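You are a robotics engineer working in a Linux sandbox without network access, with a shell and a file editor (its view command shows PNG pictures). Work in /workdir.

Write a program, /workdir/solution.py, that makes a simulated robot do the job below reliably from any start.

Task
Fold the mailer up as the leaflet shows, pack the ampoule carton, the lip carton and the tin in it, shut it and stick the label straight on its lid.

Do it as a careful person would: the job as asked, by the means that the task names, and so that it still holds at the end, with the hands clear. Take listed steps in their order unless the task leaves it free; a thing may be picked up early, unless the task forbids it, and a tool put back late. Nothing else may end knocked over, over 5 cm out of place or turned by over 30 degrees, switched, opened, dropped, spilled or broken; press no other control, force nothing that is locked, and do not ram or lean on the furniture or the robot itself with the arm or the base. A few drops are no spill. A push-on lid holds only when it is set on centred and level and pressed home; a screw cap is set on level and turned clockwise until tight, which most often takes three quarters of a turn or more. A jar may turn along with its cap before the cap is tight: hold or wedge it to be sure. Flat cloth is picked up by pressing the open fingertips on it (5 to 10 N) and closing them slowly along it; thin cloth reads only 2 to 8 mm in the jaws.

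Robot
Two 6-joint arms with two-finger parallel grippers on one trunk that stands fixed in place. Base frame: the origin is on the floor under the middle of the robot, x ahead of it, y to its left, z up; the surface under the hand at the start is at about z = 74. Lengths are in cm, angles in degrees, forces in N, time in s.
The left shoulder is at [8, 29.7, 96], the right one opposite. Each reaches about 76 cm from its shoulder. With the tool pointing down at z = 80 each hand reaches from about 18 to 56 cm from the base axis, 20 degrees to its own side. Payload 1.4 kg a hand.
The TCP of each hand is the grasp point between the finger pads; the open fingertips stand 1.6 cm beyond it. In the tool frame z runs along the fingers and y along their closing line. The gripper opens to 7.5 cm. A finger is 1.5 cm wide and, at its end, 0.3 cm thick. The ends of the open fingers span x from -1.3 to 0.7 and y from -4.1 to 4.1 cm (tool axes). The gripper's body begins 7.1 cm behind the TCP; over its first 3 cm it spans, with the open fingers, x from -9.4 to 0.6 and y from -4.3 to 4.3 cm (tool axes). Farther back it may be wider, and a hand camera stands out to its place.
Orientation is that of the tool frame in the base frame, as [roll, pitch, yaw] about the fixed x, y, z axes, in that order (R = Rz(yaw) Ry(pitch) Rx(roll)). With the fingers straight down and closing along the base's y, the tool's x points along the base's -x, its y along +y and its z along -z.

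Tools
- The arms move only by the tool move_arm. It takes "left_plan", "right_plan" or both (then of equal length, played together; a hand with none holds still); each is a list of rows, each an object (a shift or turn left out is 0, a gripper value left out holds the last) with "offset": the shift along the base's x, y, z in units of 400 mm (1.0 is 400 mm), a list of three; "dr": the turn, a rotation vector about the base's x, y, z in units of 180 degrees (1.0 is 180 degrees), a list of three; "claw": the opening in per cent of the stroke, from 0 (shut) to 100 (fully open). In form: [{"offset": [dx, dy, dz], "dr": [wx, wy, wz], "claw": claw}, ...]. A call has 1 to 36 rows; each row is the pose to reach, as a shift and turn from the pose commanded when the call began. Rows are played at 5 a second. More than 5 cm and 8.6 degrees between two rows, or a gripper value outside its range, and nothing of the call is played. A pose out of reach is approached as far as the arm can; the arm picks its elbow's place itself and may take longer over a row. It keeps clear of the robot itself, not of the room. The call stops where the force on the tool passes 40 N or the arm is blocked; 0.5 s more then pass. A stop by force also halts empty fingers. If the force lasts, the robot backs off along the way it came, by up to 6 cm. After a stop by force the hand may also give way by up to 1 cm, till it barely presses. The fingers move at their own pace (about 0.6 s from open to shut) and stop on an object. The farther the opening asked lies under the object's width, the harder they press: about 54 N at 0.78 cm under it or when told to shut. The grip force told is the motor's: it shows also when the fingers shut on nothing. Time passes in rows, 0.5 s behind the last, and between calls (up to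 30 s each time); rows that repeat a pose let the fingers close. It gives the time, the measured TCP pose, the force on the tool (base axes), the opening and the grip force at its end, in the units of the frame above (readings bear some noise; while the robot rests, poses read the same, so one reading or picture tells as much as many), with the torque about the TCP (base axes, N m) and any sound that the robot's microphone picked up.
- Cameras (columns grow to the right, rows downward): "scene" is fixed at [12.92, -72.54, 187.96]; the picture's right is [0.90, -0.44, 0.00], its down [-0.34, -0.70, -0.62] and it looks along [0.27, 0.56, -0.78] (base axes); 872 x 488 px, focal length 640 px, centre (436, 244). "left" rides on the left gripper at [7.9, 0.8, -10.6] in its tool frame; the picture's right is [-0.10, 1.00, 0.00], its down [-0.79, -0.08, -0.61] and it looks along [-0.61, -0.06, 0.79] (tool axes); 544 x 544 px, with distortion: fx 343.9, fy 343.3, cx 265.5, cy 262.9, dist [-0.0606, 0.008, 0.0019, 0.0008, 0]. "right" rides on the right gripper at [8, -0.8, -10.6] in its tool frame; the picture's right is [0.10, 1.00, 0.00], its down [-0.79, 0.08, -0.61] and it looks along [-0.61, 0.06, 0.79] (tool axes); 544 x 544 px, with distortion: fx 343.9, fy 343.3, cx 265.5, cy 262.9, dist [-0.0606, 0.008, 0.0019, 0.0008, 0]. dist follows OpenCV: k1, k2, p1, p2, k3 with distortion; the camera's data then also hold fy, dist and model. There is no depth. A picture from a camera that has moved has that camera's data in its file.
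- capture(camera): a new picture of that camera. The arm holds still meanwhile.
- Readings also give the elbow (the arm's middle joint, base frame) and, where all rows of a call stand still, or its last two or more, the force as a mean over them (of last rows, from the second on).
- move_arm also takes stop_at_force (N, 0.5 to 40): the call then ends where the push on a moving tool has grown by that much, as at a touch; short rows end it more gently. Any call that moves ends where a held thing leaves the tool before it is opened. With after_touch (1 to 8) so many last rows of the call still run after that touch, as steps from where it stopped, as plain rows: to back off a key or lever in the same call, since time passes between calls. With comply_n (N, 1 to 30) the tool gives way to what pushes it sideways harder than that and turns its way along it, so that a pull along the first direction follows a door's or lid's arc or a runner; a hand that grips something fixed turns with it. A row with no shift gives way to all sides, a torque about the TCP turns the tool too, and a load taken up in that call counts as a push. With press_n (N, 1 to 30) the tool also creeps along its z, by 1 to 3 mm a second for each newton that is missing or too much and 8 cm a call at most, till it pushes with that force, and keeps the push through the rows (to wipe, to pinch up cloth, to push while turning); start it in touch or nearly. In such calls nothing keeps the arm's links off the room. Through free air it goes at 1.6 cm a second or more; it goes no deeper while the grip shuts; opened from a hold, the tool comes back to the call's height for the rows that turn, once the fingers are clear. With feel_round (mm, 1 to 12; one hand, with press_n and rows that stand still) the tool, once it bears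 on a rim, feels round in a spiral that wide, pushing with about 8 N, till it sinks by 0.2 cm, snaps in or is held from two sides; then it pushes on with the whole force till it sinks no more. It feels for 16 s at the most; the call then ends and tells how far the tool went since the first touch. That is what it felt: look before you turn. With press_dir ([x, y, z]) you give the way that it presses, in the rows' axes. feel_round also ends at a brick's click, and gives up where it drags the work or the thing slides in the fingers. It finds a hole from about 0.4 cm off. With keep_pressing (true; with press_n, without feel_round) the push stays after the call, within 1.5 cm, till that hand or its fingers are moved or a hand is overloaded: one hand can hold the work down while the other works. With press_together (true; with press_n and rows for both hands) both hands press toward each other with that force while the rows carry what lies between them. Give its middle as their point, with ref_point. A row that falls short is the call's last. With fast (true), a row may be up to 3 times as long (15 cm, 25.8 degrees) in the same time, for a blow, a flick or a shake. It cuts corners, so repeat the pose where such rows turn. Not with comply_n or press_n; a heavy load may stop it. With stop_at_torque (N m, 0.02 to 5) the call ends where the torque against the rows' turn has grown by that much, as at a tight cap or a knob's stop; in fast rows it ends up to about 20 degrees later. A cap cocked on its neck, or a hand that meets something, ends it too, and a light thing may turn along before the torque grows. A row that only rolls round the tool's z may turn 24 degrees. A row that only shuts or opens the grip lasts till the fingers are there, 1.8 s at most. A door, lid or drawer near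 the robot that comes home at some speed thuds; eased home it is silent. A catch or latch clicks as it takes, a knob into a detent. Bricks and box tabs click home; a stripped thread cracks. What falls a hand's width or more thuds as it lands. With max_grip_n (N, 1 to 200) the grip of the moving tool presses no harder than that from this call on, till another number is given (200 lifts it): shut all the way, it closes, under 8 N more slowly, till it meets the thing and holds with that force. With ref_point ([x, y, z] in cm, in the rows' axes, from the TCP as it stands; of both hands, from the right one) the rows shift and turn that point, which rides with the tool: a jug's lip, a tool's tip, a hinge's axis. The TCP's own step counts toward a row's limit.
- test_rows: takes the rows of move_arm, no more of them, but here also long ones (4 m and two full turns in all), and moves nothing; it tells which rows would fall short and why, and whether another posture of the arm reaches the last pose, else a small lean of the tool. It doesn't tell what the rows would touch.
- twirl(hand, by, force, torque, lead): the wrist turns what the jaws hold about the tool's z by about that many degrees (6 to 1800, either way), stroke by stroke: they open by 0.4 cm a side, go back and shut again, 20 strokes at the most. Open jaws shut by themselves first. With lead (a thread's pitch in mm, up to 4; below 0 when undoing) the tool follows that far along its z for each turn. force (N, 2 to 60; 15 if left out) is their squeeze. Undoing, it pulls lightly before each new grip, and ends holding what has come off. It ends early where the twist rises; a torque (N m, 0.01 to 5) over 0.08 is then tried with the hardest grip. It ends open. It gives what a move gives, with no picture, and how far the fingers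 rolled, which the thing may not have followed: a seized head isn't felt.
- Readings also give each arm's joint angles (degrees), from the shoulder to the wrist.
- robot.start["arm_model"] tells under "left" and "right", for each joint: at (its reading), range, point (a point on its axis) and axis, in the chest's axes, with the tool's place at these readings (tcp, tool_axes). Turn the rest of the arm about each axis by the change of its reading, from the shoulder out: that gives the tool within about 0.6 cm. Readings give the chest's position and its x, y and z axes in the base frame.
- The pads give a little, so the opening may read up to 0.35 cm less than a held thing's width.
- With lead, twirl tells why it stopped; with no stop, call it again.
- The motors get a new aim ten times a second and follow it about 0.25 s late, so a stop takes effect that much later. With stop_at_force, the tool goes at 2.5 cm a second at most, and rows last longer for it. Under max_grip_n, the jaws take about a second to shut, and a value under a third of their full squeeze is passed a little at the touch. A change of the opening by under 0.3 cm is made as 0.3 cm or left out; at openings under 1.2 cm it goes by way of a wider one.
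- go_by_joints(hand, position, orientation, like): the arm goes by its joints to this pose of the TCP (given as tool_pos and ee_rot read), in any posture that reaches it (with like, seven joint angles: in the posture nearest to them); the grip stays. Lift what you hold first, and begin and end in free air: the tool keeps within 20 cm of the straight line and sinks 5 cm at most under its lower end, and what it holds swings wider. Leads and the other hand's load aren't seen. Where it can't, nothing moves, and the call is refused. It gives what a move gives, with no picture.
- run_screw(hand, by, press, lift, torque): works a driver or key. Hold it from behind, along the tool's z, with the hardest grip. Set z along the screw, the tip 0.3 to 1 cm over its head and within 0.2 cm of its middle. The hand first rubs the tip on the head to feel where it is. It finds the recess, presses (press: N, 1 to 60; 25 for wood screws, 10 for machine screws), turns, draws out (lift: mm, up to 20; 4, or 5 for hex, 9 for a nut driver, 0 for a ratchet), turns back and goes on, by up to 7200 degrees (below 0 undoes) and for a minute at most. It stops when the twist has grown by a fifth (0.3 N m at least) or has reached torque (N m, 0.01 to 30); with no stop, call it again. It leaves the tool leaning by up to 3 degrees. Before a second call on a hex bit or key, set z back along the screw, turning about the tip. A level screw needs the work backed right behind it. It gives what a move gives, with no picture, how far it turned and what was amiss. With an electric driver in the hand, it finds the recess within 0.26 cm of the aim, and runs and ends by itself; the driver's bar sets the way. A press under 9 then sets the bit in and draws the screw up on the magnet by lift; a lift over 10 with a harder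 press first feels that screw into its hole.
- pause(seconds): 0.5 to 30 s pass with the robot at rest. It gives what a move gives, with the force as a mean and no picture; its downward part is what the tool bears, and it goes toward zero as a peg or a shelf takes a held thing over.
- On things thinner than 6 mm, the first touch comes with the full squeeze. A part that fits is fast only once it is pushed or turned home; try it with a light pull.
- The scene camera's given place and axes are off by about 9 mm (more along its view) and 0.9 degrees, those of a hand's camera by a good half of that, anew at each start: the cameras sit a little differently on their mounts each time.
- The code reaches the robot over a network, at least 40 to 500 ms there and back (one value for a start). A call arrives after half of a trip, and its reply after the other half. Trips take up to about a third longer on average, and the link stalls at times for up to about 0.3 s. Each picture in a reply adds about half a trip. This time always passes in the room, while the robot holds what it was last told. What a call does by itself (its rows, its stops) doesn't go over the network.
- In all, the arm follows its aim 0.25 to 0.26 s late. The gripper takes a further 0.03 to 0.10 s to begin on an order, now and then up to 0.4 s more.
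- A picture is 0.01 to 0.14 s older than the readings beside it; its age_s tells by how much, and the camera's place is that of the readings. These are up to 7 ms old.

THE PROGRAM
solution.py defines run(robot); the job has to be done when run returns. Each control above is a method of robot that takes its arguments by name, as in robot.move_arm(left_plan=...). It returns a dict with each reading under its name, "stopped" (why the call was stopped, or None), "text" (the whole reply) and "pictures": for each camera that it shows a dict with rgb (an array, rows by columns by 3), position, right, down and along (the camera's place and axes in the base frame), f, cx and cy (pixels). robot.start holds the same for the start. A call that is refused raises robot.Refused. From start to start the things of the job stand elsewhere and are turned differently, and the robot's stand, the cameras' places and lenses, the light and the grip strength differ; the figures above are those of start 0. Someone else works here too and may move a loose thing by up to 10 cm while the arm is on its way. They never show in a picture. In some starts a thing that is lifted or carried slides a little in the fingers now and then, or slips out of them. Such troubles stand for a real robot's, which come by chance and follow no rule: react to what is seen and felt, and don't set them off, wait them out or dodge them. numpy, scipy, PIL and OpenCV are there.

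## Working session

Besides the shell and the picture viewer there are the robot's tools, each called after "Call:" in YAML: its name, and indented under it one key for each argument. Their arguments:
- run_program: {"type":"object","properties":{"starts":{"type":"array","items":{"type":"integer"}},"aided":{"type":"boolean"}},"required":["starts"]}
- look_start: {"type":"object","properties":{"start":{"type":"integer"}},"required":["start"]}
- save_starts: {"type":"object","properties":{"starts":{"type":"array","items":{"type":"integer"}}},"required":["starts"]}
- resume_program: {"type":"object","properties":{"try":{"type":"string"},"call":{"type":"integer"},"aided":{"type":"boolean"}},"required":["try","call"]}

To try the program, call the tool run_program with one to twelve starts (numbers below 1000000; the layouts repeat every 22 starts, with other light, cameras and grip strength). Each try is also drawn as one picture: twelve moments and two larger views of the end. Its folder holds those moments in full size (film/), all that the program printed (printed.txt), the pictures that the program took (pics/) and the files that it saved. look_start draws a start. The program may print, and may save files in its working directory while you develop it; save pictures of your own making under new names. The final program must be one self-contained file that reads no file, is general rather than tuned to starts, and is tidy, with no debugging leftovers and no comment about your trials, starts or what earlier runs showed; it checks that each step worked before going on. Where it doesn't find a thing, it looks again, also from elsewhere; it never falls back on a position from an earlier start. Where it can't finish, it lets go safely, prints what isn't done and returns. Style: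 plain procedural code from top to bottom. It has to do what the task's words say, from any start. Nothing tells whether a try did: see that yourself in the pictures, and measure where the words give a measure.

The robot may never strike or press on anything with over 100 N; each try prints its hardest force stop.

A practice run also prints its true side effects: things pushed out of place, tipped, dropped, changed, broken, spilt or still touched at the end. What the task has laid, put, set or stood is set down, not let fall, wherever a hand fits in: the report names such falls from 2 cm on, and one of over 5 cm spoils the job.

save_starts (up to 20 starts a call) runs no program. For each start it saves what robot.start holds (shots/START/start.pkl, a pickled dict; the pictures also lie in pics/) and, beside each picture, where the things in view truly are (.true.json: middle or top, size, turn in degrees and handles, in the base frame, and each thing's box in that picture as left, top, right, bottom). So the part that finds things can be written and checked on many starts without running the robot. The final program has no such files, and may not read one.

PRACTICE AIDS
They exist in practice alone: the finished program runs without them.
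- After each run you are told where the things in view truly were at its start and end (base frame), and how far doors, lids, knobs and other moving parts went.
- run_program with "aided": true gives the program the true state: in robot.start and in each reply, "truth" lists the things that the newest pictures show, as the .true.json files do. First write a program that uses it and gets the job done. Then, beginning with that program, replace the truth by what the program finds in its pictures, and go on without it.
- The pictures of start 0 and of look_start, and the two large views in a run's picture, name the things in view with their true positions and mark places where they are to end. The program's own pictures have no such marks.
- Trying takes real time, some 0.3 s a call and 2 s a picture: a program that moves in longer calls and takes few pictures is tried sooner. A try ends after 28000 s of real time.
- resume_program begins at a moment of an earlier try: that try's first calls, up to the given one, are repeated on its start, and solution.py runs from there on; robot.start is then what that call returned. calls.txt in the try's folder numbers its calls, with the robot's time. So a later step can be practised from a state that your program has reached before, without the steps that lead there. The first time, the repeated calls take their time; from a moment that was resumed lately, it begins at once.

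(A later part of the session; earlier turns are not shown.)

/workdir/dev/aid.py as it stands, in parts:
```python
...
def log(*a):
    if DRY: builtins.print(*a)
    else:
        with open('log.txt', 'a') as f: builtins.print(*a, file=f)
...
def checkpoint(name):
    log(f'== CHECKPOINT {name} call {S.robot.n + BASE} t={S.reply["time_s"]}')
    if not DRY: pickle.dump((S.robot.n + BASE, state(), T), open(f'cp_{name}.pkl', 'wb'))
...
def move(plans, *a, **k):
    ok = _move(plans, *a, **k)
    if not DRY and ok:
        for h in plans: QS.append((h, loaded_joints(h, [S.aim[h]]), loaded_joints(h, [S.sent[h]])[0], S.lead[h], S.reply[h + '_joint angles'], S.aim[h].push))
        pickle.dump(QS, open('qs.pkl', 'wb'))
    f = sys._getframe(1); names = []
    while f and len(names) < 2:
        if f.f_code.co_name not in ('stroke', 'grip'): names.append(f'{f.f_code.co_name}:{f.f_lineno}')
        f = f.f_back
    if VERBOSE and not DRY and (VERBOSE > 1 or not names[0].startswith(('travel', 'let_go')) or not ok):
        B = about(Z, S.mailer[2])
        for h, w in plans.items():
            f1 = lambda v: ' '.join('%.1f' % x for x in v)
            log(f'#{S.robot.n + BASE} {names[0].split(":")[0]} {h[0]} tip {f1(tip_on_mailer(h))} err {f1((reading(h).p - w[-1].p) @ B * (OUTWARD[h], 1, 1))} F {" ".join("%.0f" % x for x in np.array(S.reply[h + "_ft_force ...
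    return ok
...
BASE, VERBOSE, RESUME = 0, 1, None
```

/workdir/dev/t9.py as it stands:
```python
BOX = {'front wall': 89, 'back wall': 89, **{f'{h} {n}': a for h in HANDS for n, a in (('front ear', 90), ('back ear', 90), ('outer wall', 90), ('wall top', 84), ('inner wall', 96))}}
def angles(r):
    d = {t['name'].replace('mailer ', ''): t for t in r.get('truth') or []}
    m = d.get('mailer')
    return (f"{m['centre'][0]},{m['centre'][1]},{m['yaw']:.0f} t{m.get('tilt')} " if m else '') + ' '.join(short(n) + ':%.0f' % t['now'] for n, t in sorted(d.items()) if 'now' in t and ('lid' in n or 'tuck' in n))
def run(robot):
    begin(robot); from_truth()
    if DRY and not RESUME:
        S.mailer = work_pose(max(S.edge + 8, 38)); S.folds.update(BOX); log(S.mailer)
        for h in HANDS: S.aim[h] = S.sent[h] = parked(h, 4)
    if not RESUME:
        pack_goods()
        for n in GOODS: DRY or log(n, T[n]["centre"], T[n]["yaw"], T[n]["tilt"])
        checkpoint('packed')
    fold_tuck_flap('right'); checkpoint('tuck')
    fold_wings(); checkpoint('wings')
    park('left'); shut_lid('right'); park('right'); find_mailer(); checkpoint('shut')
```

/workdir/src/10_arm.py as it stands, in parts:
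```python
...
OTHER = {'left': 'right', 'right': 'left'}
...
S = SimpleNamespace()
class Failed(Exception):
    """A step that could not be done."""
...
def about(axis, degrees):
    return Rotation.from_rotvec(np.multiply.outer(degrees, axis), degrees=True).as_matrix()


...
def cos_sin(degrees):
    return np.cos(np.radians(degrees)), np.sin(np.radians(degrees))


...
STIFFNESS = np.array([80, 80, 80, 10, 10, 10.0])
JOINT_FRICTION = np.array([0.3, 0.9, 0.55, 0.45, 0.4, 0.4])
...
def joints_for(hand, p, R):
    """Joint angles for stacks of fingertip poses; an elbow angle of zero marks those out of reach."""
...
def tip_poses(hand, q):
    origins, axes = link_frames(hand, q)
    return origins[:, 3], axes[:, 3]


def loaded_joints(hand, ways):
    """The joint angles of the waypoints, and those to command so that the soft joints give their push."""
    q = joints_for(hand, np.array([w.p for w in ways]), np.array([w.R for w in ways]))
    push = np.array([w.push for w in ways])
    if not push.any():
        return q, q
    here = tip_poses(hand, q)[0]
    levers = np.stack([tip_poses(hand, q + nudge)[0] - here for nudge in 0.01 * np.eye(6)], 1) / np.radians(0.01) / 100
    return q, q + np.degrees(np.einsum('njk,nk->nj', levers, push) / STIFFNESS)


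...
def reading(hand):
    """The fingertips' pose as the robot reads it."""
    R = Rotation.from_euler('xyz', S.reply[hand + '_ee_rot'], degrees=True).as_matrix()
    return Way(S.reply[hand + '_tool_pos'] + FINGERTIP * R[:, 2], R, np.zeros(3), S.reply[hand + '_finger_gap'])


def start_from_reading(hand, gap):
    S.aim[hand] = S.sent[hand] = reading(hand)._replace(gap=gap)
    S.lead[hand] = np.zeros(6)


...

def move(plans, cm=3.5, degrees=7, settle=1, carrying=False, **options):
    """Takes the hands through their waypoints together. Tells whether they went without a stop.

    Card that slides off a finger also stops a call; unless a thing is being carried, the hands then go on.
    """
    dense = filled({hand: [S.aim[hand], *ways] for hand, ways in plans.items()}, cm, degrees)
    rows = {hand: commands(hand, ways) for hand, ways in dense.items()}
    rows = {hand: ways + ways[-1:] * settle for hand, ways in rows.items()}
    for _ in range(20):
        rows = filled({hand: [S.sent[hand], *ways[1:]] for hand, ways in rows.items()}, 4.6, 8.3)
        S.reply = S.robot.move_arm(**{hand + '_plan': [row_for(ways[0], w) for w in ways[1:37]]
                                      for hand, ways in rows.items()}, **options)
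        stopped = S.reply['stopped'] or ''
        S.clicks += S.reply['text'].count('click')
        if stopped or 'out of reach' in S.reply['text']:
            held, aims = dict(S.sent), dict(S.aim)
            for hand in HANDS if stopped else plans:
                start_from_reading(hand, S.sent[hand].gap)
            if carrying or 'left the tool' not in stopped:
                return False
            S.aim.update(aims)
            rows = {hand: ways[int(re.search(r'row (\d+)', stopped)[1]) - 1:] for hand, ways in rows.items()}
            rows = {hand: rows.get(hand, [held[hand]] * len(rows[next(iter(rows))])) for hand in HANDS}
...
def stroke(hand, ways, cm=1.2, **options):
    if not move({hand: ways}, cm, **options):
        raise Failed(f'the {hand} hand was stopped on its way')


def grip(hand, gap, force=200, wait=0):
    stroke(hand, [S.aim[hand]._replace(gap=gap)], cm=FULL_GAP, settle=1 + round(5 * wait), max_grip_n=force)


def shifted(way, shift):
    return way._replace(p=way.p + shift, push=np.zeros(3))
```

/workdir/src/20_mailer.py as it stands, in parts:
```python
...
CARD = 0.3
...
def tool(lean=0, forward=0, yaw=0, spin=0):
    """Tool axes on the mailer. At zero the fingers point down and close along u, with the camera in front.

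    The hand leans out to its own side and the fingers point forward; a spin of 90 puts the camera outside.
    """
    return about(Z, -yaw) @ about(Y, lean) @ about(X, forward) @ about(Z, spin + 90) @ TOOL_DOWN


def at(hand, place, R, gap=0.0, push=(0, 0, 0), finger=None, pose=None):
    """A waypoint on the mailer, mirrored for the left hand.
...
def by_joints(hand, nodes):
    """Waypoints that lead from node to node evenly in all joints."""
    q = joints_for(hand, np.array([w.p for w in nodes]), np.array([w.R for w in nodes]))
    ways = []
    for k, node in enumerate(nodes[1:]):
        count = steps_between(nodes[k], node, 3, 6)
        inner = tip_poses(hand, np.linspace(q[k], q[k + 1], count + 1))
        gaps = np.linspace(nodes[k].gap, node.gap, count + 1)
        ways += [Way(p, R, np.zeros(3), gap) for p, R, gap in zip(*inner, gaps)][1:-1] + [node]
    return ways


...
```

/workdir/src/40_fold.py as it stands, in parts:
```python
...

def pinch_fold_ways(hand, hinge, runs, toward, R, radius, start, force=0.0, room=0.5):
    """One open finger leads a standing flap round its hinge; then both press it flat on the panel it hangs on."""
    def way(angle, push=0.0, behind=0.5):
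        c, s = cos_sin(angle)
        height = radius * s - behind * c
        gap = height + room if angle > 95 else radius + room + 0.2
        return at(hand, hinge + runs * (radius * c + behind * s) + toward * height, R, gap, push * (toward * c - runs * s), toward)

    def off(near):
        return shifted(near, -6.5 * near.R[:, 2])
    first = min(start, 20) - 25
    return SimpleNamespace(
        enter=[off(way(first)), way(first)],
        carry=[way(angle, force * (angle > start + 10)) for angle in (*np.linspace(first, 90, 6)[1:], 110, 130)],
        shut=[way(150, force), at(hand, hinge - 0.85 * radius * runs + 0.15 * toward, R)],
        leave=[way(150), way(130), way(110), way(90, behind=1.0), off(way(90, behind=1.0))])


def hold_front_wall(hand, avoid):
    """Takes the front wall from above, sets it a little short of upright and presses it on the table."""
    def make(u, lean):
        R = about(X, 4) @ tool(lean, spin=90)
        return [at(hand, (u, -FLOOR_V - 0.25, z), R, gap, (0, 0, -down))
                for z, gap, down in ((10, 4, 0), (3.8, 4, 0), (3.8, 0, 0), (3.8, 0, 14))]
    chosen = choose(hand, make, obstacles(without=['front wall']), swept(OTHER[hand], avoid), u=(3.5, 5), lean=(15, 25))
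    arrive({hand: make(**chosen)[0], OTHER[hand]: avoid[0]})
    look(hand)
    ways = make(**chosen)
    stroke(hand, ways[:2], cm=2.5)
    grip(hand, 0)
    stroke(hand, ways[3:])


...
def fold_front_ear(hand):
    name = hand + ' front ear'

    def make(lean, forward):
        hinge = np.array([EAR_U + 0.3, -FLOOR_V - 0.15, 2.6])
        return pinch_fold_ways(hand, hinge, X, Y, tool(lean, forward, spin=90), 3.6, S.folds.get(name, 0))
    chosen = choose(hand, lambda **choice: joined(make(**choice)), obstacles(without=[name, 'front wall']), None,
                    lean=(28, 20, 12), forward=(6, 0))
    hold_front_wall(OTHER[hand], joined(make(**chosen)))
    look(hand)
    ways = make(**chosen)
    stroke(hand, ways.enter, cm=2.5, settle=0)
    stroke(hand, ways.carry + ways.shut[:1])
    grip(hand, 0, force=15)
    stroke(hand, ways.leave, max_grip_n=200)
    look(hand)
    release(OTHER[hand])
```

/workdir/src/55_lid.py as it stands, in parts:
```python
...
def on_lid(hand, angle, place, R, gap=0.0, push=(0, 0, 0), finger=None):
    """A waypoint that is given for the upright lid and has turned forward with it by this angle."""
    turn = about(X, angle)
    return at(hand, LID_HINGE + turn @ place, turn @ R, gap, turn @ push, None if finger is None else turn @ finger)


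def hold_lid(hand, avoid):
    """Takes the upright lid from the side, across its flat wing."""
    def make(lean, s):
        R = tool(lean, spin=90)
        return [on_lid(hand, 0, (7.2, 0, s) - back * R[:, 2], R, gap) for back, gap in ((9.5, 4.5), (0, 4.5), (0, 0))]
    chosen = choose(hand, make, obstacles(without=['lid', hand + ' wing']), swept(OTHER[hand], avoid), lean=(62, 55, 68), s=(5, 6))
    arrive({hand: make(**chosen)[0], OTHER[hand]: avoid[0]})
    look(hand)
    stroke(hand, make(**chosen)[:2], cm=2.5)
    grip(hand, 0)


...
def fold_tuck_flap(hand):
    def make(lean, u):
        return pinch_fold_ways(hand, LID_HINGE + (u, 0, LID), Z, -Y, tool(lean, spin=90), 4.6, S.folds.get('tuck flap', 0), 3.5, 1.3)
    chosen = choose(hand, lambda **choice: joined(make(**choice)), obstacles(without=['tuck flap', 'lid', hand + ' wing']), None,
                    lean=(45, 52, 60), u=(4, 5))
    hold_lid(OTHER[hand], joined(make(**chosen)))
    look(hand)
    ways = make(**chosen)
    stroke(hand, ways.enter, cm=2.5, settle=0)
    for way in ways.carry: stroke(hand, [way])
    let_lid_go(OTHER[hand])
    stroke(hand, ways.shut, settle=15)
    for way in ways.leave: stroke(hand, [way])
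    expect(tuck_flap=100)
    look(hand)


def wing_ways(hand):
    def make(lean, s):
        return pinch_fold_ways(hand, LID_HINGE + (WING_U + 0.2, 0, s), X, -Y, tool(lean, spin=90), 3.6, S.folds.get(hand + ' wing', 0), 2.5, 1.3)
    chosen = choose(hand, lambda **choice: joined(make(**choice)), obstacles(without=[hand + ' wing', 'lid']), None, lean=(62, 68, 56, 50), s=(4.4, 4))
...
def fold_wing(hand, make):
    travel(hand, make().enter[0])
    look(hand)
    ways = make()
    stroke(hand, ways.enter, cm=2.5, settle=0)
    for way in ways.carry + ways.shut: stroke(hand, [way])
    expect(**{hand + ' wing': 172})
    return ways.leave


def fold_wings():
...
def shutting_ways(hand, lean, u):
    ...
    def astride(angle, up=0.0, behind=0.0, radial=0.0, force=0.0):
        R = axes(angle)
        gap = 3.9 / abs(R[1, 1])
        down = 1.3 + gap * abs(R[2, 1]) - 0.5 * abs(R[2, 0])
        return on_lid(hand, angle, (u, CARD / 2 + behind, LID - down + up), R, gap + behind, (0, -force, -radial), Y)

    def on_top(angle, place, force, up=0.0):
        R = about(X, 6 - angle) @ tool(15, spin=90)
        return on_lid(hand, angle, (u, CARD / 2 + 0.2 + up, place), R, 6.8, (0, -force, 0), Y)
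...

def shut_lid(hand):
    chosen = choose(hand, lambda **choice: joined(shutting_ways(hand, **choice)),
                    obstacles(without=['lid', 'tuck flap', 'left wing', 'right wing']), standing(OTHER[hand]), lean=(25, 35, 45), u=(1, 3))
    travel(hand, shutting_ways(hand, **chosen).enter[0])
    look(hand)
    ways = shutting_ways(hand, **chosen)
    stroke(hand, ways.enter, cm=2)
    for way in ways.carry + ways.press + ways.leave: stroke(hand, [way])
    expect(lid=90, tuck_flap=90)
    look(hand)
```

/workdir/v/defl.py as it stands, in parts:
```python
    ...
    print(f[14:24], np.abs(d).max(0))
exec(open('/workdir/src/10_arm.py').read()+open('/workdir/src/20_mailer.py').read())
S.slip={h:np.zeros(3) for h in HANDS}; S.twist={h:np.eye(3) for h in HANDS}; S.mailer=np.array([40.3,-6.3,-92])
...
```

```bash
cd /workdir && python3 - <<'EOF'
p='src/10_arm.py'; s=open(p).read()
s=s.replace('''def loaded_joints(hand, ways):
    """The joint angles of the waypoints, and those to command so that the soft joints give their push."""
    q = joints_for(hand, np.array([w.p for w in ways]), np.array([w.R for w in ways]))
    push = np.array([w.push for w in ways])
    if not push.any():
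        return q, q
    here = tip_poses(hand, q)[0]
    levers = np.stack([tip_poses(hand, q + nudge)[0] - here for nudge in 0.01 * np.eye(6)], 1) / np.radians(0.01) / 100
    return q, q + np.degrees(np.einsum('njk,nk->nj', levers, push) / STIFFNESS)
''','''def joints_of(hand, ways):
    return joints_for(hand, np.array([w.p for w in ways]), np.array([w.R for w in ways]))


def yielding(hand, q):
    """By how many degrees each joint gives way to one newton at the fingertips, along each axis."""
    here = tip_poses(hand, q)[0]
    levers = np.stack([tip_poses(hand, q + nudge)[0] - here for nudge in 0.01 * np.eye(6)], 1) / np.radians(0.01) / 100
    return np.degrees(levers / STIFFNESS[:, None])


def loaded_joints(hand, ways):
    """The joint angles of the waypoints, and those to command so that the soft joints give their push."""
    q, push = joints_of(hand, ways), np.array([w.push for w in ways])
    return q, (q + np.einsum('njk,nk->nj', yielding(hand, q), push) if push.any() else q)
''')
s=s.replace('''def start_from_reading(''','''def felt(hand):
    """The push of the fingertips, from how far the joints lag behind their command."""
    now, sent = joints_of(hand, [reading(hand), S.sent[hand]])
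    return np.linalg.lstsq(yielding(hand, now[None])[0], sent - now - S.lead[hand] * JOINT_FRICTION)[0]


def start_from_reading(''')
s=s.replace('''        if stopped or 'out of reach' in S.reply['text']:''','''        if stopped or out_of_reach():''')
s=s.replace('''def move(plans, cm=3.5''','''def out_of_reach():
    misses = re.findall(r'short by ([\\d.]+) cm and ([\\d.]+) degree', S.reply['text'])
    return any(float(cm) > 1.5 or float(degrees) > 8 for cm, degrees in misses)


def move(plans, cm=3.5''')
open(p,'w').write(s)
p='src/20_mailer.py'; s=open(p).read()
s=s.replace("q = joints_for(hand, np.array([w.p for w in nodes]), np.array([w.R for w in nodes]))","q = joints_of(hand, nodes)")
open(p,'w').write(s)

p='src/40_fold.py'; s=open(p).read()
a=s.index('def pinch_fold_ways'); b=s.index('def hold_front_wall')
s=s[:a]+'''def lead_round(hand, ways):
    """Goes through waypoints whose push is a mere direction, with the force that the crease is felt to need.

    The hand that holds the mailer pushes against it.
    """
    holder, force = S.aim[OTHER[hand]], 0.0
    for way in ways:
        push = force * way.push
        if not move({hand: [way._replace(push=push)], OTHER[hand]: [holder._replace(push=holder.push - 0.8 * push * (1, 1, 0))]}, 1.5):
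            raise Failed(f'the {hand} hand was stopped while it folded')
        force = np.clip(felt(hand) @ way.push, 0, 11)
        log('   force', force, felt(hand))


def pinch_fold_ways(hand, hinge, runs, toward, R, radius, start):
    """One open finger leads a standing flap round its hinge; then both press it flat on the panel it hangs on."""
    def way(angle, push=0.0, behind=0.5, room=1.0):
        c, s = cos_sin(angle)
        height = radius * s - behind * c
        gap = height + room if angle > 95 else radius + room
        return at(hand, hinge + runs * (radius * c + behind * s) + toward * height, R, gap, push * (toward * c - runs * s), toward)

    def off(near):
        return shifted(near, -6.5 * near.R[:, 2])
    first = min(start, 20) - 20
    return SimpleNamespace(
        enter=[off(way(first)), way(first)],
        carry=[way(angle, 1) for angle in (*np.linspace(first + 30, 90, 7), 105, 120, 135)],
        close=[way(145, room=0.15)],
        shut=[at(hand, hinge - 0.85 * radius * runs + 0.15 * toward, R)],
        leave=[way(150, room=0.3), way(130), way(110), way(90, behind=1.0), off(way(90, behind=1.0))])


'''+s[b:]
s=s.replace('''    stroke(hand, ways.carry + ways.shut[:1])
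    grip(hand, 0, force=15)''','''    lead_round(hand, ways.carry)
    stroke(hand, ways.close)
    grip(hand, 0, force=15)''')
open(p,'w').write(s)

p='src/55_lid.py'; s=open(p).read()
s=s.replace("4.6, S.folds.get('tuck flap', 0), 3.5, 1.3)","5.1, S.folds.get('tuck flap', 0))")
s=s.replace("lean=(45, 52, 60), u=(4, 5))","lean=(52, 60, 45), u=(1, 3))")
s=s.replace("""    for way in ways.carry: stroke(hand, [way])
    let_lid_go""","""    lead_round(hand, ways.carry)
    move({hand: ways.close, OTHER[hand]: [shifted(S.aim[OTHER[hand]], 0)]}, 1)
    let_lid_go""")
s=s.replace("3.6, S.folds.get(hand + ' wing', 0), 2.5, 1.3)","3.8, S.folds.get(hand + ' wing', 0))")
s=s.replace("""    for way in ways.carry + ways.shut: stroke(hand, [way])""","""    lead_round(hand, ways.carry)
    move({hand: ways.close, OTHER[hand]: [shifted(S.aim[OTHER[hand]], 0)]}, 1)
    stroke(hand, ways.shut)""")
s=s.replace("lean=(62, 55, 68), s=(5, 6))","lean=(62, 55, 68), s=(6, 5))")
open(p,'w').write(s)
p='dev/aid.py'; s=open(p).read()
s=s.replace("        for h, w in plans.items():\n            f1","        for h, w in list(plans.items())[:1 if names[0].startswith('lead_round') else 2]:\n            f1")
open(p,'w').write(s)
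EOF
dev/mk dev/t9.py -r runs/053_start1/cp_packed.pkl -d 1 -v | grep -v force
```

```text
--- start 1
  choose fold_tuck_flap r {'lean': 52, 'u': 1} cost 0.0 margin 11 q3 59 strain 2 room 6.4 (0.0s) 
  choose hold_lid l {'lean': 62, 's': 5} cost 0.2 margin 28 q3 102 strain 0 room 1.5 (0.0s) 
  choose wing_ways r {'lean': 62, 's': 4.4} cost 12.5 margin 2 q3 74 strain 2 room 0.2 (0.0s) cloud 0.2 ball 35 row 3/21 at [29.  8.  8.] table 7.7 beam 21.1
  choose wing_ways l {'lean': 68, 's': 4.4} cost 1.5 margin 20 q3 90 strain 1 room 1.1 (0.0s) 
  choose hold_lid l {'lean': 68, 's': 5} cost 0.0 margin 21 q3 105 strain 0 room 1.6 (0.0s) 
  choose shut_lid r {'lean': 25, 'u': 3} cost 2.9 margin 22 q3 78 strain 6 room 0.8 (0.1s) cloud 0.8 ball 43 row 11/23 at [ 4. -6.  7.] table 15.0 beam 5.2 arm 25.5
dry ok 133.2 s 92 calls 11 looks
```

Call:
resume_program:
  try: "053_start1"
  call: 316
  aided: true

```text
start 1: the program ran to its end; ended at 647 s after 92 calls; force stops 0; side effects: none; picture: runs/055_start1/film.png
truly, at the start (base frame, cm): mailer middle [40.7, -3.7, 74.1], turned -99.0 degrees; ampoule carton middle [54.5, 28.5, 75.2], turned -88.0 degrees; mailer inside top [41.1, -3.8, 74.3], turned -99.0 degrees; lip carton middle [36.5, 28.5, 75.2], turned -88.0 degrees; tin middle [43.8, 28.5, 75.2], turned -90.0 degrees; label middle [47.0, -42.6, 81.5], turned -90.0 degrees; label feeder middle [51.3, -42.6, 77.7], turned -90.0 degrees; mailer right inner wall middle [37.5, -24.7, 74.1], turned to 0.0 degrees (shut 90.0, open 0.0); mailer right wall top middle [38.1, -21.0, 74.1], turned to 0.0 degrees (shut 90.0, open 0.0); goods tray middle [47.0, 28.5, 74.6], turned -90.0 degrees; mailer right outer wall middle [38.7, -17.3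, 74.1], turned to -0.0 degrees (shut 90.0, open 0.0); mailer right front ear middle [30.0, -14.8, 74.1], turned to -0.0 degrees (shut 90.0, open 0.0); mailer right back ear middle [47.6, -17.4, 74.1], turned to 0.0 degrees (shut 90.0, open 0.0); mailer left inner wall middle [43.9, 17.2, 74.1], turned to 0.0 degrees (shut 90.0, open 0.0); mailer left front ear middle [33.8, 10.0, 74.1], turned to -0.0 degrees (shut 90.0, open 0.0); mailer left wall top middle [43.4, 13.6, 74.1], turned to 0.0 degrees (shut 90.0, open 0.0)
truly, at the end (base frame, cm): mailer middle [35.1, -6.6, 74.1], turned -98.0 degrees; ampoule carton middle [36.3, -6.3, 75.1], turned 173.0 degrees; mailer inside top [35.5, -6.7, 74.3], turned -98.0 degrees; lip carton middle [36.2, -6.0, 76.7], turned -8.0 degrees; tin middle [36.2, -6.4, 78.3], turned -13.0 degrees; label middle [47.0, -42.6, 81.5], turned -90.0 degrees; mailer right lid wing middle [33.7, -15.1, 82.9], turned to 103.1 degrees (shut 90.0, open 0.0); mailer right wall top middle [33.7, -16.5, 81.0], turned to 82.0 degrees (shut 90.0, open 0.0); mailer right outer wall middle [33.6, -16.8, 77.6], turned to 89.6 degrees (shut 90.0, open 0.0); mailer right inner wall middle [33.7, -16.1, 77.7], turned to 97.3 degrees (shut 90.0, open 0.0); mailer right front ear middle [30.6, -16.1, 77.4], turned to 89.5 degrees (shut 90.0, open 0.0); mailer tuck flap middle [30.9, -6.0, 85.9], turned to 98.8 degrees (shut 90.0, open 0.0); mailer lid middle [36.6, -6.8, 84.7], turned to 45.9 degrees (shut 90.0, open 0.0); goods tray middle [47.0, 28.4, 74.6], turned -90.0 degrees; mailer front wall middle [29.5, -5.8, 77.5], turned to 89.5 degrees (shut 90.0, open 0.0); mailer left lid wing middle [36.2, 2.5, 82.8], turned to 91.1 degrees (shut 90.0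, open 0.0)
truly, parts that move: mailer right inner wall turns from 90 (shut) to 0 (open) degrees: 0 at the start, 0 to 98 on the way, 97.3 at the end; mailer right wall top turns from 90 (shut) to 0 (open) degrees: 0 at the start, 0 to 82 on the way, 82 at the end; mailer right outer wall turns from 90 (shut) to 0 (open) degrees: -0 at the start, -0 to 89.7 on the way, 89.6 at the end; mailer right front ear turns from 90 (shut) to 0 (open) degrees: -0 at the start, -0 to 89.5 on the way, 89.5 at the end; mailer right back ear turns from 90 (shut) to 0 (open) degrees: 0 at the start, 0 to 0 on the way, 0 at the end; mailer left inner wall turns from 90 (shut) to 0 (open) degrees: 0 at the start, 0 to 98.4 on the way, 98.3 at the end; mailer left front ear turns from 90 (shut) to 0 (open) degrees: -0 at the start, -0 to 89.5 on the way, 89.5 at the end; mailer left wall top turns from 90 (shut) to 0 (open) degrees: 0 at the start, 0 to 81 on the way, 81 at the end
```

```bash
cd /workdir && dev/lg - | cut -c1-130
```

```text
runs/055_start1
#319 cap l 38.0,-7.1,-91 t0 llW:-0 l:-2 rlW:0 tf:-0
#320 hold_lid l tip 7.4 5.8 12.0 err 0.2 0.0 0.0 F 1 -1 1 g4.66 | 38.0,-7.1,-91 t0 llW:-0 l:-2 rlW:0 tf:-0
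#321 hold_lid l tip 7.4 5.8 11.9 err 0.2 0.0 -0.0 F 2 -0 3 g0.22 | 37.9,-7.2,-91 t0 llW:1 l:-1 rlW:0 tf:-0
#322 cap r 37.9,-7.2,-91 t0 llW:1 l:-1 rlW:0 tf:-0
#323 fold_tuck_flap r tip 0.8 11.1 22.3 err -0.2 0.1 -0.2 F 0 5 1 g6.14 | 37.9,-7.2,-91 t0 llW:1 l:-1 rlW:0 tf:-0
#324 lead_round r tip 1.0 9.3 23.3 err -0.0 0.8 0.3 F 1 7 2 g6.12 | 37.8,-7.2,-91 t0 llW:1 l:-1 rlW:0 tf:6
   force 1.4451102704735146 [-1.42 -0.07 -0.26]
#325 lead_round r tip 1.0 8.1 23.2 err 0.0 0.8 0.4 F 1 9 2 g6.12 | 37.8,-7.2,-92 t0 llW:2 l:0 rlW:0 tf:13
   force 2.781810339055553 [-2.52  0.2  -1.18]
#326 lead_round r tip 1.0 7.4 23.1 err 0.0 1.2 0.8 F 2 9 4 g6.1 | 37.9,-7.1,-93 t0 llW:3 l:1 rlW:0 tf:16
   force 4.842520365273067 [-3.71  1.08 -3.11]
#327 lead_round r tip 1.0 5.7 22.1 err 0.0 0.5 0.6 F 0 7 5 g6.1 | 37.9,-7.1,-93 t0 llW:3 l:1 rlW:0 tf:39
   force 5.916710233492152 [-3.29  1.49 -4.94]
#328 lead_round r tip 1.3 3.5 19.9 err 0.3 -1.0 -0.8 F 0 4 4 g6.12 | 37.9,-7.1,-93 t0 llW:3 l:1 rlW:0 tf:74
   force 4.327806370456187 [-1.61  0.34 -4.03]
#329 lead_round r tip 1.4 2.8 19.0 err 0.4 -1.1 -0.6 F -0 6 3 g6.14 | 38.0,-7.2,-92 t0 llW:3 l:0 rlW:0 tf:86
   force 3.788430101146233 [ 0.41  1.19 -3.99]
#330 lead_round r tip 1.4 3.1 18.2 err 0.4 -0.6 -0.2 F 2 3 4 g6.14 | 38.0,-7.2,-92 t0 llW:3 l:0 rlW:0 tf:93
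   force 4.476090004799977 [ 1.03  1.69 -4.48]
#331 lead_round r tip 1.5 3.4 16.2 err 0.5 -0.3 -0.8 F 1 -0 5 g6.14 | 38.0,-7.3,-92 t0 llW:2 l:0 rlW:0 tf:112
   force 3.032038294243116 [ 1.23 -0.02 -2.81]
#332 lead_round r tip 1.4 3.8 15.2 err 0.4 -0.1 -0.5 F 0 1 4 g5.64 | 38.1,-7.3,-92 t0 llW:2 l:0 rlW:0 tf:124
   force 1.953834664567249 [ 1.17 -0.02 -1.58]
#333 lead_round r tip 1.3 4.2 14.5 err 0.3 -0.1 -0.1 F 0 -3 5 g4.96 | 38.1,-7.4,-91 t0 llW:2 l:-0 rlW:0 tf:134
   force 2.2010896352333353 [ 1.48  1.   -1.65]
#334 fold_tuck_flap r tip 1.0 4.4 14.4 err 0.0 0.3 0.4 F 0 -0 3 g3.48 | 38.0,-7.4,-91 t0 llW:2 l:-0 rlW:0 tf:144
#334 fold_tuck_flap l tip 7.4 6.0 11.9 err 0.1 0.2 -0.0 F 1 -2 1 g0.22 | 38.0,-7.4,-91 t0 llW:2 l:-0 rlW:0 tf:144
#335 let_lid_go l tip 7.4 6.1 11.9 err 0.1 0.3 -0.0 F 1 -3 1 g3.52 | 38.1,-7.4,-90 t0 llW:1 l:1 rlW:0 tf:143
#336 let_lid_go l tip 15.9 6.1 16.3 err 0.2 0.2 -0.1 F -1 -1 -2 g3.52 | 38.1,-7.4,-90 t0 llW:1 l:1 rlW:0 tf:143
#337 fold_tuck_flap r tip 1.0 5.4 14.1 err -0.0 -0.2 0.6 F 1 -5 2 g0.8 | 37.9,-7.3,-90 t0 llW:1 l:1 rlW:0 tf:172
#338 fold_tuck_flap r tip 0.7 4.2 13.9 err -0.3 -0.2 0.2 F 1 6 -0 g3.32 | 37.9,-7.3,-90 t0 llW:1 l:0 rlW:0 tf:148
#339 fold_tuck_flap r tip 0.8 3.7 14.9 err -0.2 -0.5 -0.1 F 0 -1 -3 g5.28 | 37.9,-7.3,-90 t0 llW:1 l:-0 rlW:0 tf:129
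#340 fold_tuck_flap r tip 0.9 3.3 16.5 err -0.1 -0.5 -0.1 F 1 -1 0 g6.0 | 37.9,-7.3,-90 t0 llW:1 l:-2 rlW:0 tf:111
#341 fold_tuck_flap r tip 0.8 3.5 19.1 err -0.2 -0.2 0.2 F 1 -1 -2 g5.98 | 37.9,-7.3,-90 t0 llW:1 l:-1 rlW:0 tf:99
#342 fold_tuck_flap r tip 6.2 3.6 22.9 err 0.1 -0.1 -0.0 F -1 -0 -2 g5.98 | 37.9,-7.3,-90 t0 llW:1 l:-1 rlW:0 tf:99
#343 cap r 37.9,-7.3,-90 t0 llW:1 l:-1 rlW:0 tf:99
== CHECKPOINT tuck call 343 t=559.9
  choose wing_ways r {'lean': 62, 's': 4.4} cost 12.1 margin 1 q3 70 strain 2 room 0.3 (0.0s) cloud 0.3 ball 35 row 3/21 at [29.  
#346 cap l 37.9,-7.3,-90 t0 llW:1 l:-1 rlW:0 tf:99
#347 hold_lid l tip 7.1 5.9 12.0 err -0.1 0.1 0.1 F 2 -2 1 g4.52 | 37.9,-7.4,-91 t0 llW:1 l:-1 rlW:0 tf:99
#348 hold_lid l tip 7.0 6.0 12.0 err -0.2 0.3 0.0 F 2 -3 1 g0.22 | 38.0,-7.5,-90 t0 llW:2 l:-1 rlW:0 tf:99
#350 cap r 38.0,-7.5,-90 t0 llW:2 l:-1 rlW:0 tf:99
#351 fold_wing r tip 12.8 10.0 11.4 err -0.0 0.1 0.0 F 2 4 -2 g4.72 | 38.0,-7.5,-90 t0 llW:2 l:-1 rlW:0 tf:99
#352 lead_round r tip 13.4 8.4 11.4 err 0.1 0.5 0.1 F 1 5 -0 g4.72 | 38.0,-7.5,-90 t0 llW:2 l:-1 rlW:9 tf:99
   force 0.08570898558222917 [ 0.04  0.69 -0.41]
#353 lead_round r tip 13.3 7.8 11.5 err 0.2 0.7 0.1 F 1 6 -1 g4.7 | 37.9,-7.5,-90 t0 llW:2 l:-1 rlW:14 tf:99
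   force 1.0690733943165205 [-0.88  0.66 -0.28]
#354 lead_round r tip 12.9 6.7 11.5 err 0.1 0.4 0.1 F 5 7 -3 g4.7 | 37.8,-7.5,-91 t0 llW:2 l:-1 rlW:21 tf:99
   force 1.5308786900741804 [-1.04  1.16 -0.54]
#355 lead_round r tip 12.6 6.1 11.5 err 0.3 0.5 0.2 F 5 5 -1 g4.7 | 37.8,-7.5,-91 t0 llW:2 l:-1 rlW:31 tf:99
   force 2.8242908997640703 [-1.78  2.2  -0.66]
#356 lead_round r tip 11.5 5.0 11.4 err -0.1 -0.0 0.1 F 4 5 -1 g4.7 | 37.8,-7.5,-91 t0 llW:2 l:-1 rlW:56 tf:99
   force 2.6054425655293483 [-1.2   2.31  0.11]
#357 lead_round r tip 10.6 4.6 11.4 err -0.2 0.0 0.1 F 4 4 -2 g4.72 | 37.8,-7.5,-91 t0 llW:2 l:-1 rlW:71 tf:99
   force 2.0263934960346277 [-1.2  1.8  0.7]
#358 lead_round r tip 10.0 4.6 11.4 err 0.0 0.2 0.0 F 5 5 -1 g4.72 | 37.8,-7.5,-91 t0 llW:2 l:-1 rlW:81 tf:99
   force 2.075762083051334 [-0.32  2.08  0.14]
#359 lead_round r tip 8.9 4.6 11.5 err -0.1 0.2 0.2 F 4 4 -2 g4.72 | 37.9,-7.5,-91 t0 llW:2 l:-1 rlW:100 tf:99
   force 2.224936716679588 [ 0.36  2.21 -0.05]
#360 lead_round r tip 8.0 4.7 11.4 err 0.0 0.2 0.0 F 3 2 -2 g4.42 | 38.0,-7.6,-90 t0 llW:2 l:-1 rlW:115 tf:99
   force 1.568704812485999 [0.22 1.69 0.39]
#361 lead_round r tip 7.1 4.8 11.4 err 0.0 0.0 0.1 F 4 7 -2 g4.02 | 38.0,-7.6,-90 t0 llW:1 l:-1 rlW:129 tf:99
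   force 1.1502217937195258 [0.39 1.24 0.25]
#362 fold_wing r tip 7.0 4.7 11.4 err 0.4 0.1 0.0 F -0 -3 0 g2.8 | 38.0,-7.6,-90 t0 llW:1 l:-1 rlW:134 tf:99
#362 fold_wing l tip 7.4 6.0 12.0 err -0.0 0.4 0.1 F 0 1 3 g0.22 | 38.0,-7.6,-90 t0 llW:1 l:-1 rlW:134 tf:99
#363 fold_wing r tip 6.8 5.7 11.2 err 0.5 0.1 -0.1 F 2 -6 3 g0.52 | 38.1,-7.4,-90 t0 llW:2 l:-1 rlW:172 tf:99
#364 let_lid_go l tip 7.5 6.1 12.0 err 0.1 0.5 0.1 F 0 1 2 g3.52 | 38.4,-7.0,-93 t0 llW:-3 l:-1 rlW:172 tf:99
#365 let_lid_go l tip 16.2 5.6 15.2 err -0.0 -0.0 -0.3 F -1 -0 -4 g3.52 | 38.4,-6.9,-93 t0 llW:1 l:-1 rlW:172 tf:99
#367 cap l 38.5,-6.8,-93 t0 llW:1 l:-1 rlW:172 tf:99
#368 fold_wing l tip 12.8 10.1 11.5 err -0.0 0.2 0.2 F 2 3 1 g4.8 | 38.5,-6.8,-93 t0 llW:1 l:-1 rlW:172 tf:99
#369 lead_round l tip 13.3 8.1 11.1 err -0.0 0.2 -0.3 F 0 5 -2 g4.78 | 38.4,-6.8,-93 t0 llW:10 l:-1 rlW:172 tf:99
   force 0.1603559530979154 [-0.25  0.66  0.65]
#370 lead_round l tip 13.3 7.5 11.2 err 0.2 0.5 -0.2 F 2 7 -3 g4.78 | 38.3,-6.8,-92 t0 llW:12 l:-1 rlW:172 tf:99
   force 0.9651799280164718 [-1.06  0.07  0.55]
#371 lead_round l tip 13.1 6.7 11.2 err 0.4 0.5 -0.1 F 3 7 -4 g4.78 | 38.1,-6.8,-91 t0 llW:16 l:-1 rlW:172 tf:99
   force 1.906425056265561 [-1.58 -1.06 -0.07]
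#372 lead_round l tip 12.5 5.8 11.3 err 0.2 0.3 -0.1 F 3 6 -2 g4.78 | 38.1,-6.9,-91 t0 llW:28 l:-1 rlW:172 tf:99
   force 2.477143193671109 [-1.76 -1.75 -0.24]
#373 lead_round l tip 11.7 5.0 11.3 err 0.1 0.1 -0.1 F 3 5 -2 g4.78 | 38.1,-6.9,-91 t0 llW:46 l:-1 rlW:172 tf:99
   force 2.727483314347069 [-0.75 -2.71 -0.23]
#374 lead_round l tip 10.8 4.7 11.5 err -0.0 0.2 0.2 F 2 6 -2 g4.78 | 38.1,-6.9,-91 t0 llW:60 l:-1 rlW:172 tf:99
   force 2.765353588762391 [-0.69 -2.68 -0.55]
#375 lead_round l tip 10.0 4.8 11.7 err 0.1 0.4 0.4 F 3 5 -2 g4.78 | 38.1,-6.9,-91 t0 llW:73 l:-1 rlW:172 tf:99
   force 3.1682578380725173 [-0.47 -3.15 -1.03]
#376 lead_round l tip 8.6 4.8 11.9 err -0.3 0.4 0.5 F 2 -2 0 g4.8 | 38.1,-6.8,-91 t0 llW:100 l:-1 rlW:172 tf:99
   force 1.7908421693918364 [-0.27 -1.89 -0.23]
#377 lead_round l tip 8.1 4.6 11.1 err 0.1 0.1 -0.2 F 4 -5 1 g4.52 | 38.2,-6.7,-92 t0 llW:110 l:-1 rlW:172 tf:99
   force 1.181472997977863 [ 0.44 -1.1   0.16]
#378 lead_round l tip 7.2 4.7 10.9 err 0.1 0.0 -0.5 F 3 -6 2 g4.0 | 38.3,-6.7,-93 t0 llW:124 l:-2 rlW:172 tf:99
   force 0.44059864502502016 [ 0.5  -0.14  0.65]
#379 fold_wing l tip 7.0 4.6 10.8 err 0.4 0.1 -0.5 F 3 1 1 g2.72 | 38.4,-6.6,-93 t0 llW:132 l:-2 rlW:172 tf:99
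#379 fold_wing r tip 7.0 5.6 11.2 err 0.3 0.1 -0.1 F 0 1 2 g0.48 | 38.4,-6.6,-93 t0 llW:132 l:-2 rlW:172 tf:99
#380 fold_wing l tip 6.8 5.4 10.7 err 0.6 -0.2 -0.7 F 4 -5 1 g0.48 | 38.2,-6.8,-92 t0 llW:172 l:-2 rlW:172 tf:99
#381 fold_wings l tip 16.5 4.5 13.6 err 0.1 0.2 -0.2 F -1 -1 -2 g4.76 | 38.5,-6.7,-93 t0 llW:91 l:-2 rlW:172 tf:99
#382 cap l 38.5,-6.7,-93 t0 llW:91 l:-2 rlW:172 tf:99
#383 fold_wings r tip 16.8 4.7 14.3 err 0.0 -0.0 -0.1 F -3 -8 0 g4.8 | 38.7,-6.7,-92 t0 llW:91 l:-0 rlW:104
#384 cap r 38.7,-6.7,-92 t0 llW:91 rlW:104
== CHECKPOINT wings call 384 t=610.8
  choose shut_lid r {'lean': 25, 'u': 3} cost 3.0 margin 21 q3 75 strain 6 room 0.7 (0.1s) cloud 0.7 ball 43 row 11/23 at [ 4. -6.
#387 cap r 38.7,-6.7,-92 t0 llW:91 l:-0 rlW:104 tf:99
#388 shut_lid r tip 2.9 4.2 17.3 err -0.1 0.2 0.2 F -1 5 2 g3.92 | 38.7,-6.7,-92 t0 llW:91 l:1 rlW:104 tf:108
#389 shut_lid r tip 3.0 2.5 16.4 err -0.0 -0.6 -0.1 F 1 -2 -0 g3.92 | 38.7,-6.6,-92 t0 llW:91 l:7 rlW:103 tf:111
#390 shut_lid r tip 2.9 1.6 15.8 err -0.1 0.0 0.2 F -2 5 2 g3.92 | 38.7,-6.6,-92 t0 llW:91 l:12 rlW:103 tf:115
#391 shut_lid r tip 2.9 0.7 15.2 err -0.1 0.5 0.7 F -1 4 4 g4.24 | 38.6,-6.6,-93 t0 llW:91 l:17 rlW:103 tf:115
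#392 shut_lid r tip 2.8 -0.4 14.1 err -0.2 0.4 1.0 F -1 3 6 g4.28 | 38.6,-6.6,-93 t0 llW:91 l:26 rlW:103 tf:115
#393 shut_lid r tip 2.8 -1.4 12.4 err -0.2 0.1 0.7 F -2 5 7 g4.62 | 38.6,-6.6,-93 t0 llW:91 l:39 rlW:103 tf:115
#394 shut_lid r tip 2.7 -1.7 11.3 err -0.3 0.1 0.8 F 0 -1 7 g5.08 | 38.6,-6.6,-93 t0 llW:91 l:44 rlW:103 tf:115
#395 shut_lid r tip 2.8 -1.9 9.9 err -0.2 -0.0 0.3 F 1 -3 7 g5.42 | 38.6,-6.6,-92 t0 llW:91 l:54 rlW:103 tf:115
#396 shut_lid r tip 2.8 -1.9 9.0 err -0.2 -0.0 0.2 F -1 0 7 g5.76 | 38.7,-6.6,-92 t0 llW:91 l:61 rlW:103 tf:115
#397 shut_lid r tip 2.8 -1.5 8.3 err -0.2 0.2 0.2 F 1 -4 9 g5.9 | 38.7,-6.6,-92 t1 llW:91 l:68 rlW:103 tf:115
#398 shut_lid r tip 3.0 -2.3 9.1 err -0.0 0.3 0.0 F 2 -3 2 g6.84 | 38.2,-6.7,-94 t0 llW:91 l:59 rlW:103 tf:108
#399 shut_lid r tip 2.9 -4.3 9.2 err -0.1 0.5 0.2 F -2 5 2 g6.84 | 36.3,-6.7,-94 t0 llW:91 l:60 rlW:103 tf:108
#400 shut_lid r tip 2.8 -5.3 8.6 err -0.2 1.2 0.5 F -1 4 4 g6.84 | 35.7,-6.6,-96 t0 llW:91 l:67 rlW:103 tf:105
#401 shut_lid r tip 2.7 -5.6 7.6 err -0.3 1.0 0.7 F 1 -0 12 g6.82 | 35.7,-6.6,-96 t0 llW:91 l:78 rlW:103 tf:100
#402 shut_lid r tip 2.8 -5.8 7.5 err -0.2 0.9 0.6 F -0 2 20 g6.8 | 35.7,-6.6,-96 t0 llW:91 l:78 rlW:103 tf:100
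#403 shut_lid r tip 3.1 -6.2 7.0 err 0.1 0.4 0.1 F 2 2 25 g6.8 | 35.7,-6.6,-96 t0 llW:91 l:78 rlW:103 tf:99
#404 shut_lid r tip 2.7 -5.5 7.8 err -0.3 1.1 0.9 F 1 -1 1 g6.82 | 35.7,-6.6,-96 t0 llW:91 l:78 rlW:103 tf:100
#405 shut_lid r tip 3.2 -6.4 15.0 err 0.2 0.2 0.0 F 1 1 -2 g6.82 | 35.1,-6.6,-98 t0 llW:91 l:46 rlW:103 tf:99
#406 cap r 35.1,-6.6,-98 t0 llW:91 l:46 rlW:103 tf:99
#408 cap s 35.1,-6.6,-98 t0 llW:91 l:46 rlW:103 tf:99
== CHECKPOINT shut call 408 t=646.4
```

```bash
cd /workdir && python3 - <<'EOF'
p='src/55_lid.py'; s=open(p).read()
a=s.index('    def on_top('); b=s.index('def shut_lid')
s=s[:a]+'''    def on_top(angle, force, up=0.0):
        R = about(X, 3 - angle) @ tool(15, spin=90)
        return on_lid(hand, angle, (u, CARD / 2 + 0.2 + up, 5.9), R, 7.4, (0, -force, 0), Y)
    return SimpleNamespace(
        enter=[astride(0, 4, 1.5), astride(0, 0.6, 1.5), astride(0, 0.3)],
        carry=[astride(angle, radial=2, force=1.5 + angle / 25) for angle in (5, 15, 25, 35, 45, 52, 58, 63, 67)],
        press=[on_top(67, 6), on_top(74, 7), on_top(83, 8), on_top(90, 9), on_top(90, 15), on_top(90, 22), on_top(90, 28)],
        leave=[on_top(90, 9), on_top(90, 4), on_top(90, 0), on_top(90, 0, 1.5), on_top(90, 0, 8)])


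'''+s[b:]
open(p,'w').write(s)
p='dev/t9.py'; s=open(p).read()
s=s.replace("    fold_tuck_flap('right'); checkpoint('tuck')\n    fold_wings(); checkpoint('wings')","    if BASE < 340: fold_tuck_flap('right'); checkpoint('tuck')\n    if BASE < 380: fold_wings(); checkpoint('wings')")
open(p,'w').write(s)
EOF
dev/mk dev/t9.py -r runs/055_start1/cp_wings.pkl -d 1 -v | grep -v force
```

```text
--- start 1
  choose shut_lid r {'lean': 25, 'u': 3} cost 3.0 margin 21 q3 75 strain 6 room 0.7 (0.1s) cloud 0.7 ball 43 row 11/28 at [ 4. -6.  7.] table 15.2 beam 8.1 arm 25.3
dry ok 41.8 s 28 calls 3 looks
```

Call:
resume_program:
  try: "055_start1"
  call: 384
  aided: true

```text
start 1: the program ran to its end; ended at 651 s after 28 calls; force stops 0; side effects: none; picture: runs/056_start1/film.png
truly, at the start (base frame, cm): mailer middle [40.7, -3.7, 74.1], turned -99.0 degrees; ampoule carton middle [54.5, 28.5, 75.2], turned -88.0 degrees; mailer inside top [41.1, -3.8, 74.3], turned -99.0 degrees; lip carton middle [36.5, 28.5, 75.2], turned -88.0 degrees; tin middle [43.8, 28.5, 75.2], turned -90.0 degrees; label middle [47.0, -42.6, 81.5], turned -90.0 degrees; label feeder middle [51.3, -42.6, 77.7], turned -90.0 degrees; mailer right inner wall middle [37.5, -24.7, 74.1], turned to 0.0 degrees (shut 90.0, open 0.0); mailer right wall top middle [38.1, -21.0, 74.1], turned to 0.0 degrees (shut 90.0, open 0.0); goods tray middle [47.0, 28.5, 74.6], turned -90.0 degrees; mailer right outer wall middle [38.7, -17.3, 74.1], turned to -0.0 degrees (shut 90.0, open 0.0); mailer right front ear middle [30.0, -14.8, 74.1], turned to -0.0 degrees (shut 90.0, open 0.0); mailer right back ear middle [47.6, -17.4, 74.1], turned to 0.0 degrees (shut 90.0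, open 0.0); mailer left inner wall middle [43.9, 17.2, 74.1], turned to 0.0 degrees (shut 90.0, open 0.0); mailer left front ear middle [33.8, 10.0, 74.1], turned to -0.0 degrees (shut 90.0, open 0.0); mailer left wall top middle [43.4, 13.6, 74.1], turned to 0.0 degrees (shut 90.0, open 0.0)
truly, at the end (base frame, cm): mailer middle [37.2, -6.8, 74.1], turned -96.0 degrees; ampoule carton middle [38.3, -6.6, 75.1], turned 175.0 degrees; lip carton middle [38.1, -6.3, 76.7], turned -7.0 degrees; label middle [47.0, -42.6, 81.5], turned -90.0 degrees; mailer right wall top middle [36.0, -16.8, 81.0], turned to 81.8 degrees (shut 90.0, open 0.0); mailer right lid wing middle [35.7, -15.4, 80.6], turned to 103.1 degrees (shut 90.0, open 0.0); mailer right front ear middle [32.9, -16.4, 77.4], turned to 89.5 degrees (shut 90.0, open 0.0); mailer right outer wall middle [36.0, -17.1, 77.6], turned to 89.7 degrees (shut 90.0, open 0.0); mailer right inner wall middle [36.1, -16.4, 77.7], turned to 97.6 degrees (shut 90.0, open 0.0); mailer lid middle [37.6, -6.9, 82.9], turned to 67.7 degrees (shut 90.0, open 0.0); mailer tuck flap middle [32.1, -6.3, 81.9], turned to 104.7 degrees (shut 90.0, open 0.0); goods tray middle [47.0, 28.4, 74.6], turned -90.0 degrees; mailer front wall middle [31.5, -6.2, 77.5], turned to 89.5 degrees (shut 90.0, open 0.0); mailer back wall middle [42.7, -7.5, 77.6], turned to 91.0 degrees (shut 90.0, open 0.0); mailer left wall top middle [38.3, 3.1, 81.0], turned to 81.0 degrees (shut 90.0, open 0.0); mailer left lid wing middle [37.7, 2.3, 80.6], turned to 91.1 degrees (shut 90.0, open 0.0)
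truly, parts that move: mailer right inner wall turns from 90 (shut) to 0 (open) degrees: 0 at the start, 0 to 98 on the way, 97.6 at the end; mailer right wall top turns from 90 (shut) to 0 (open) degrees: 0 at the start, 0 to 81.8 on the way, 81.8 at the end; mailer right outer wall turns from 90 (shut) to 0 (open) degrees: -0 at the start, -0 to 89.7 on the way, 89.7 at the end; mailer right front ear turns from 90 (shut) to 0 (open) degrees: -0 at the start, -0 to 89.5 on the way, 89.5 at the end; mailer right back ear turns from 90 (shut) to 0 (open) degrees: 0 at the start, 0 to 0 on the way, 0 at the end; mailer left inner wall turns from 90 (shut) to 0 (open) degrees: 0 at the start, 0 to 98.4 on the way, 98.4 at the end; mailer left front ear turns from 90 (shut) to 0 (open) degrees: -0 at the start, -0 to 89.5 on the way, 89.5 at the end; mailer left wall top turns from 90 (shut) to 0 (open) degrees: 0 at the start, 0 to 81 on the way, 81 at the end
```

```bash
cd /workdir && dev/lg - | cut -c1-130 | tail -22
```

```text
#391 shut_lid r tip 2.9 0.6 15.1 err -0.1 0.3 0.7 F 0 5 5 g4.24 | 38.5,-6.6,-93 t0 llW:91 l:17 rlW:103 tf:115
#392 shut_lid r tip 2.9 -0.8 13.5 err -0.1 -0.0 0.3 F -2 5 4 g4.32 | 38.7,-6.7,-93 t0 llW:91 l:32 rlW:103 tf:115
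#393 shut_lid r tip 2.9 -1.5 12.2 err -0.1 -0.0 0.5 F -1 3 4 g4.64 | 38.7,-6.7,-93 t0 llW:91 l:41 rlW:103 tf:115
#394 shut_lid r tip 2.8 -2.0 10.8 err -0.2 -0.2 0.3 F 0 -1 4 g4.9 | 38.7,-6.7,-93 t0 llW:91 l:50 rlW:103 tf:115
#395 shut_lid r tip 2.9 -2.0 9.7 err -0.1 -0.1 0.1 F -0 1 8 g5.42 | 38.7,-6.7,-93 t0 llW:91 l:57 rlW:103 tf:115
#396 shut_lid r tip 2.9 -2.0 8.9 err -0.1 -0.2 0.1 F 1 -0 8 g5.76 | 38.6,-6.7,-93 t0 llW:91 l:62 rlW:103 tf:115
#397 shut_lid r tip 3.0 -2.1 7.9 err 0.0 -0.3 -0.3 F -0 -1 7 g6.06 | 38.6,-6.7,-93 t0 llW:91 l:73 rlW:103 tf:112
#398 shut_lid r tip 3.4 -4.1 8.7 err 0.4 -0.9 -0.7 F 1 -2 4 g7.4 | 37.0,-6.8,-97 t0 llW:91 l:68 rlW:103 tf:105
#399 shut_lid r tip 3.3 -4.3 8.1 err 0.3 -0.8 -0.6 F -1 2 6 g7.38 | 37.0,-6.8,-97 t0 llW:91 l:76 rlW:103 tf:101
#400 shut_lid r tip 3.3 -4.4 7.0 err 0.3 -0.7 -0.8 F -1 1 7 g7.38 | 37.0,-6.8,-97 t0 llW:91 l:92 rlW:103 tf:98
#401 shut_lid r tip 3.3 -4.3 7.0 err 0.3 -0.5 -0.1 F -0 -1 12 g7.36 | 37.0,-6.8,-97 t0 llW:91 l:92 rlW:103 tf:98
#402 shut_lid r tip 3.4 -4.4 6.9 err 0.4 -0.6 -0.3 F -1 -2 16 g7.38 | 37.0,-6.8,-97 t0 llW:91 l:92 rlW:103 tf:98
#403 shut_lid r tip 3.6 -4.7 6.6 err 0.6 -0.9 -0.5 F -2 -1 22 g7.38 | 37.0,-6.8,-97 t0 llW:91 l:92 rlW:103 tf:98
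#404 shut_lid r tip 3.7 -4.9 6.2 err 0.7 -1.1 -0.9 F -2 -2 26 g7.38 | 37.0,-6.8,-97 t0 llW:91 l:92 rlW:103 tf:98
#405 shut_lid r tip 3.4 -4.3 7.0 err 0.4 -0.4 -0.1 F 0 -4 5 g7.38 | 37.0,-6.8,-97 t0 llW:91 l:92 rlW:103 tf:98
#406 shut_lid r tip 3.4 -4.2 7.1 err 0.4 -0.4 -0.0 F 2 -5 -1 g7.38 | 37.0,-6.8,-97 t0 llW:91 l:92 rlW:103 tf:98
#407 shut_lid r tip 3.3 -4.0 7.3 err 0.3 -0.1 0.2 F 0 -2 -2 g7.38 | 37.1,-6.8,-96 t0 llW:91 l:90 rlW:103 tf:98
#408 shut_lid r tip 3.1 -3.7 8.8 err 0.1 0.2 0.2 F -1 -1 -2 g7.38 | 37.2,-6.8,-96 t0 llW:91 l:68 rlW:103 tf:105
#409 shut_lid r tip 3.2 -3.8 15.3 err 0.2 0.1 0.1 F 0 -1 -3 g7.38 | 37.2,-6.8,-96 t0 llW:91 l:68 rlW:103 tf:105
#410 cap r 37.2,-6.8,-96 t0 llW:91 l:68 rlW:103 tf:105
#412 cap s 37.2,-6.8,-96 t0 llW:91 l:68 rlW:103 tf:105
== CHECKPOINT shut call 412 t=650.4
```

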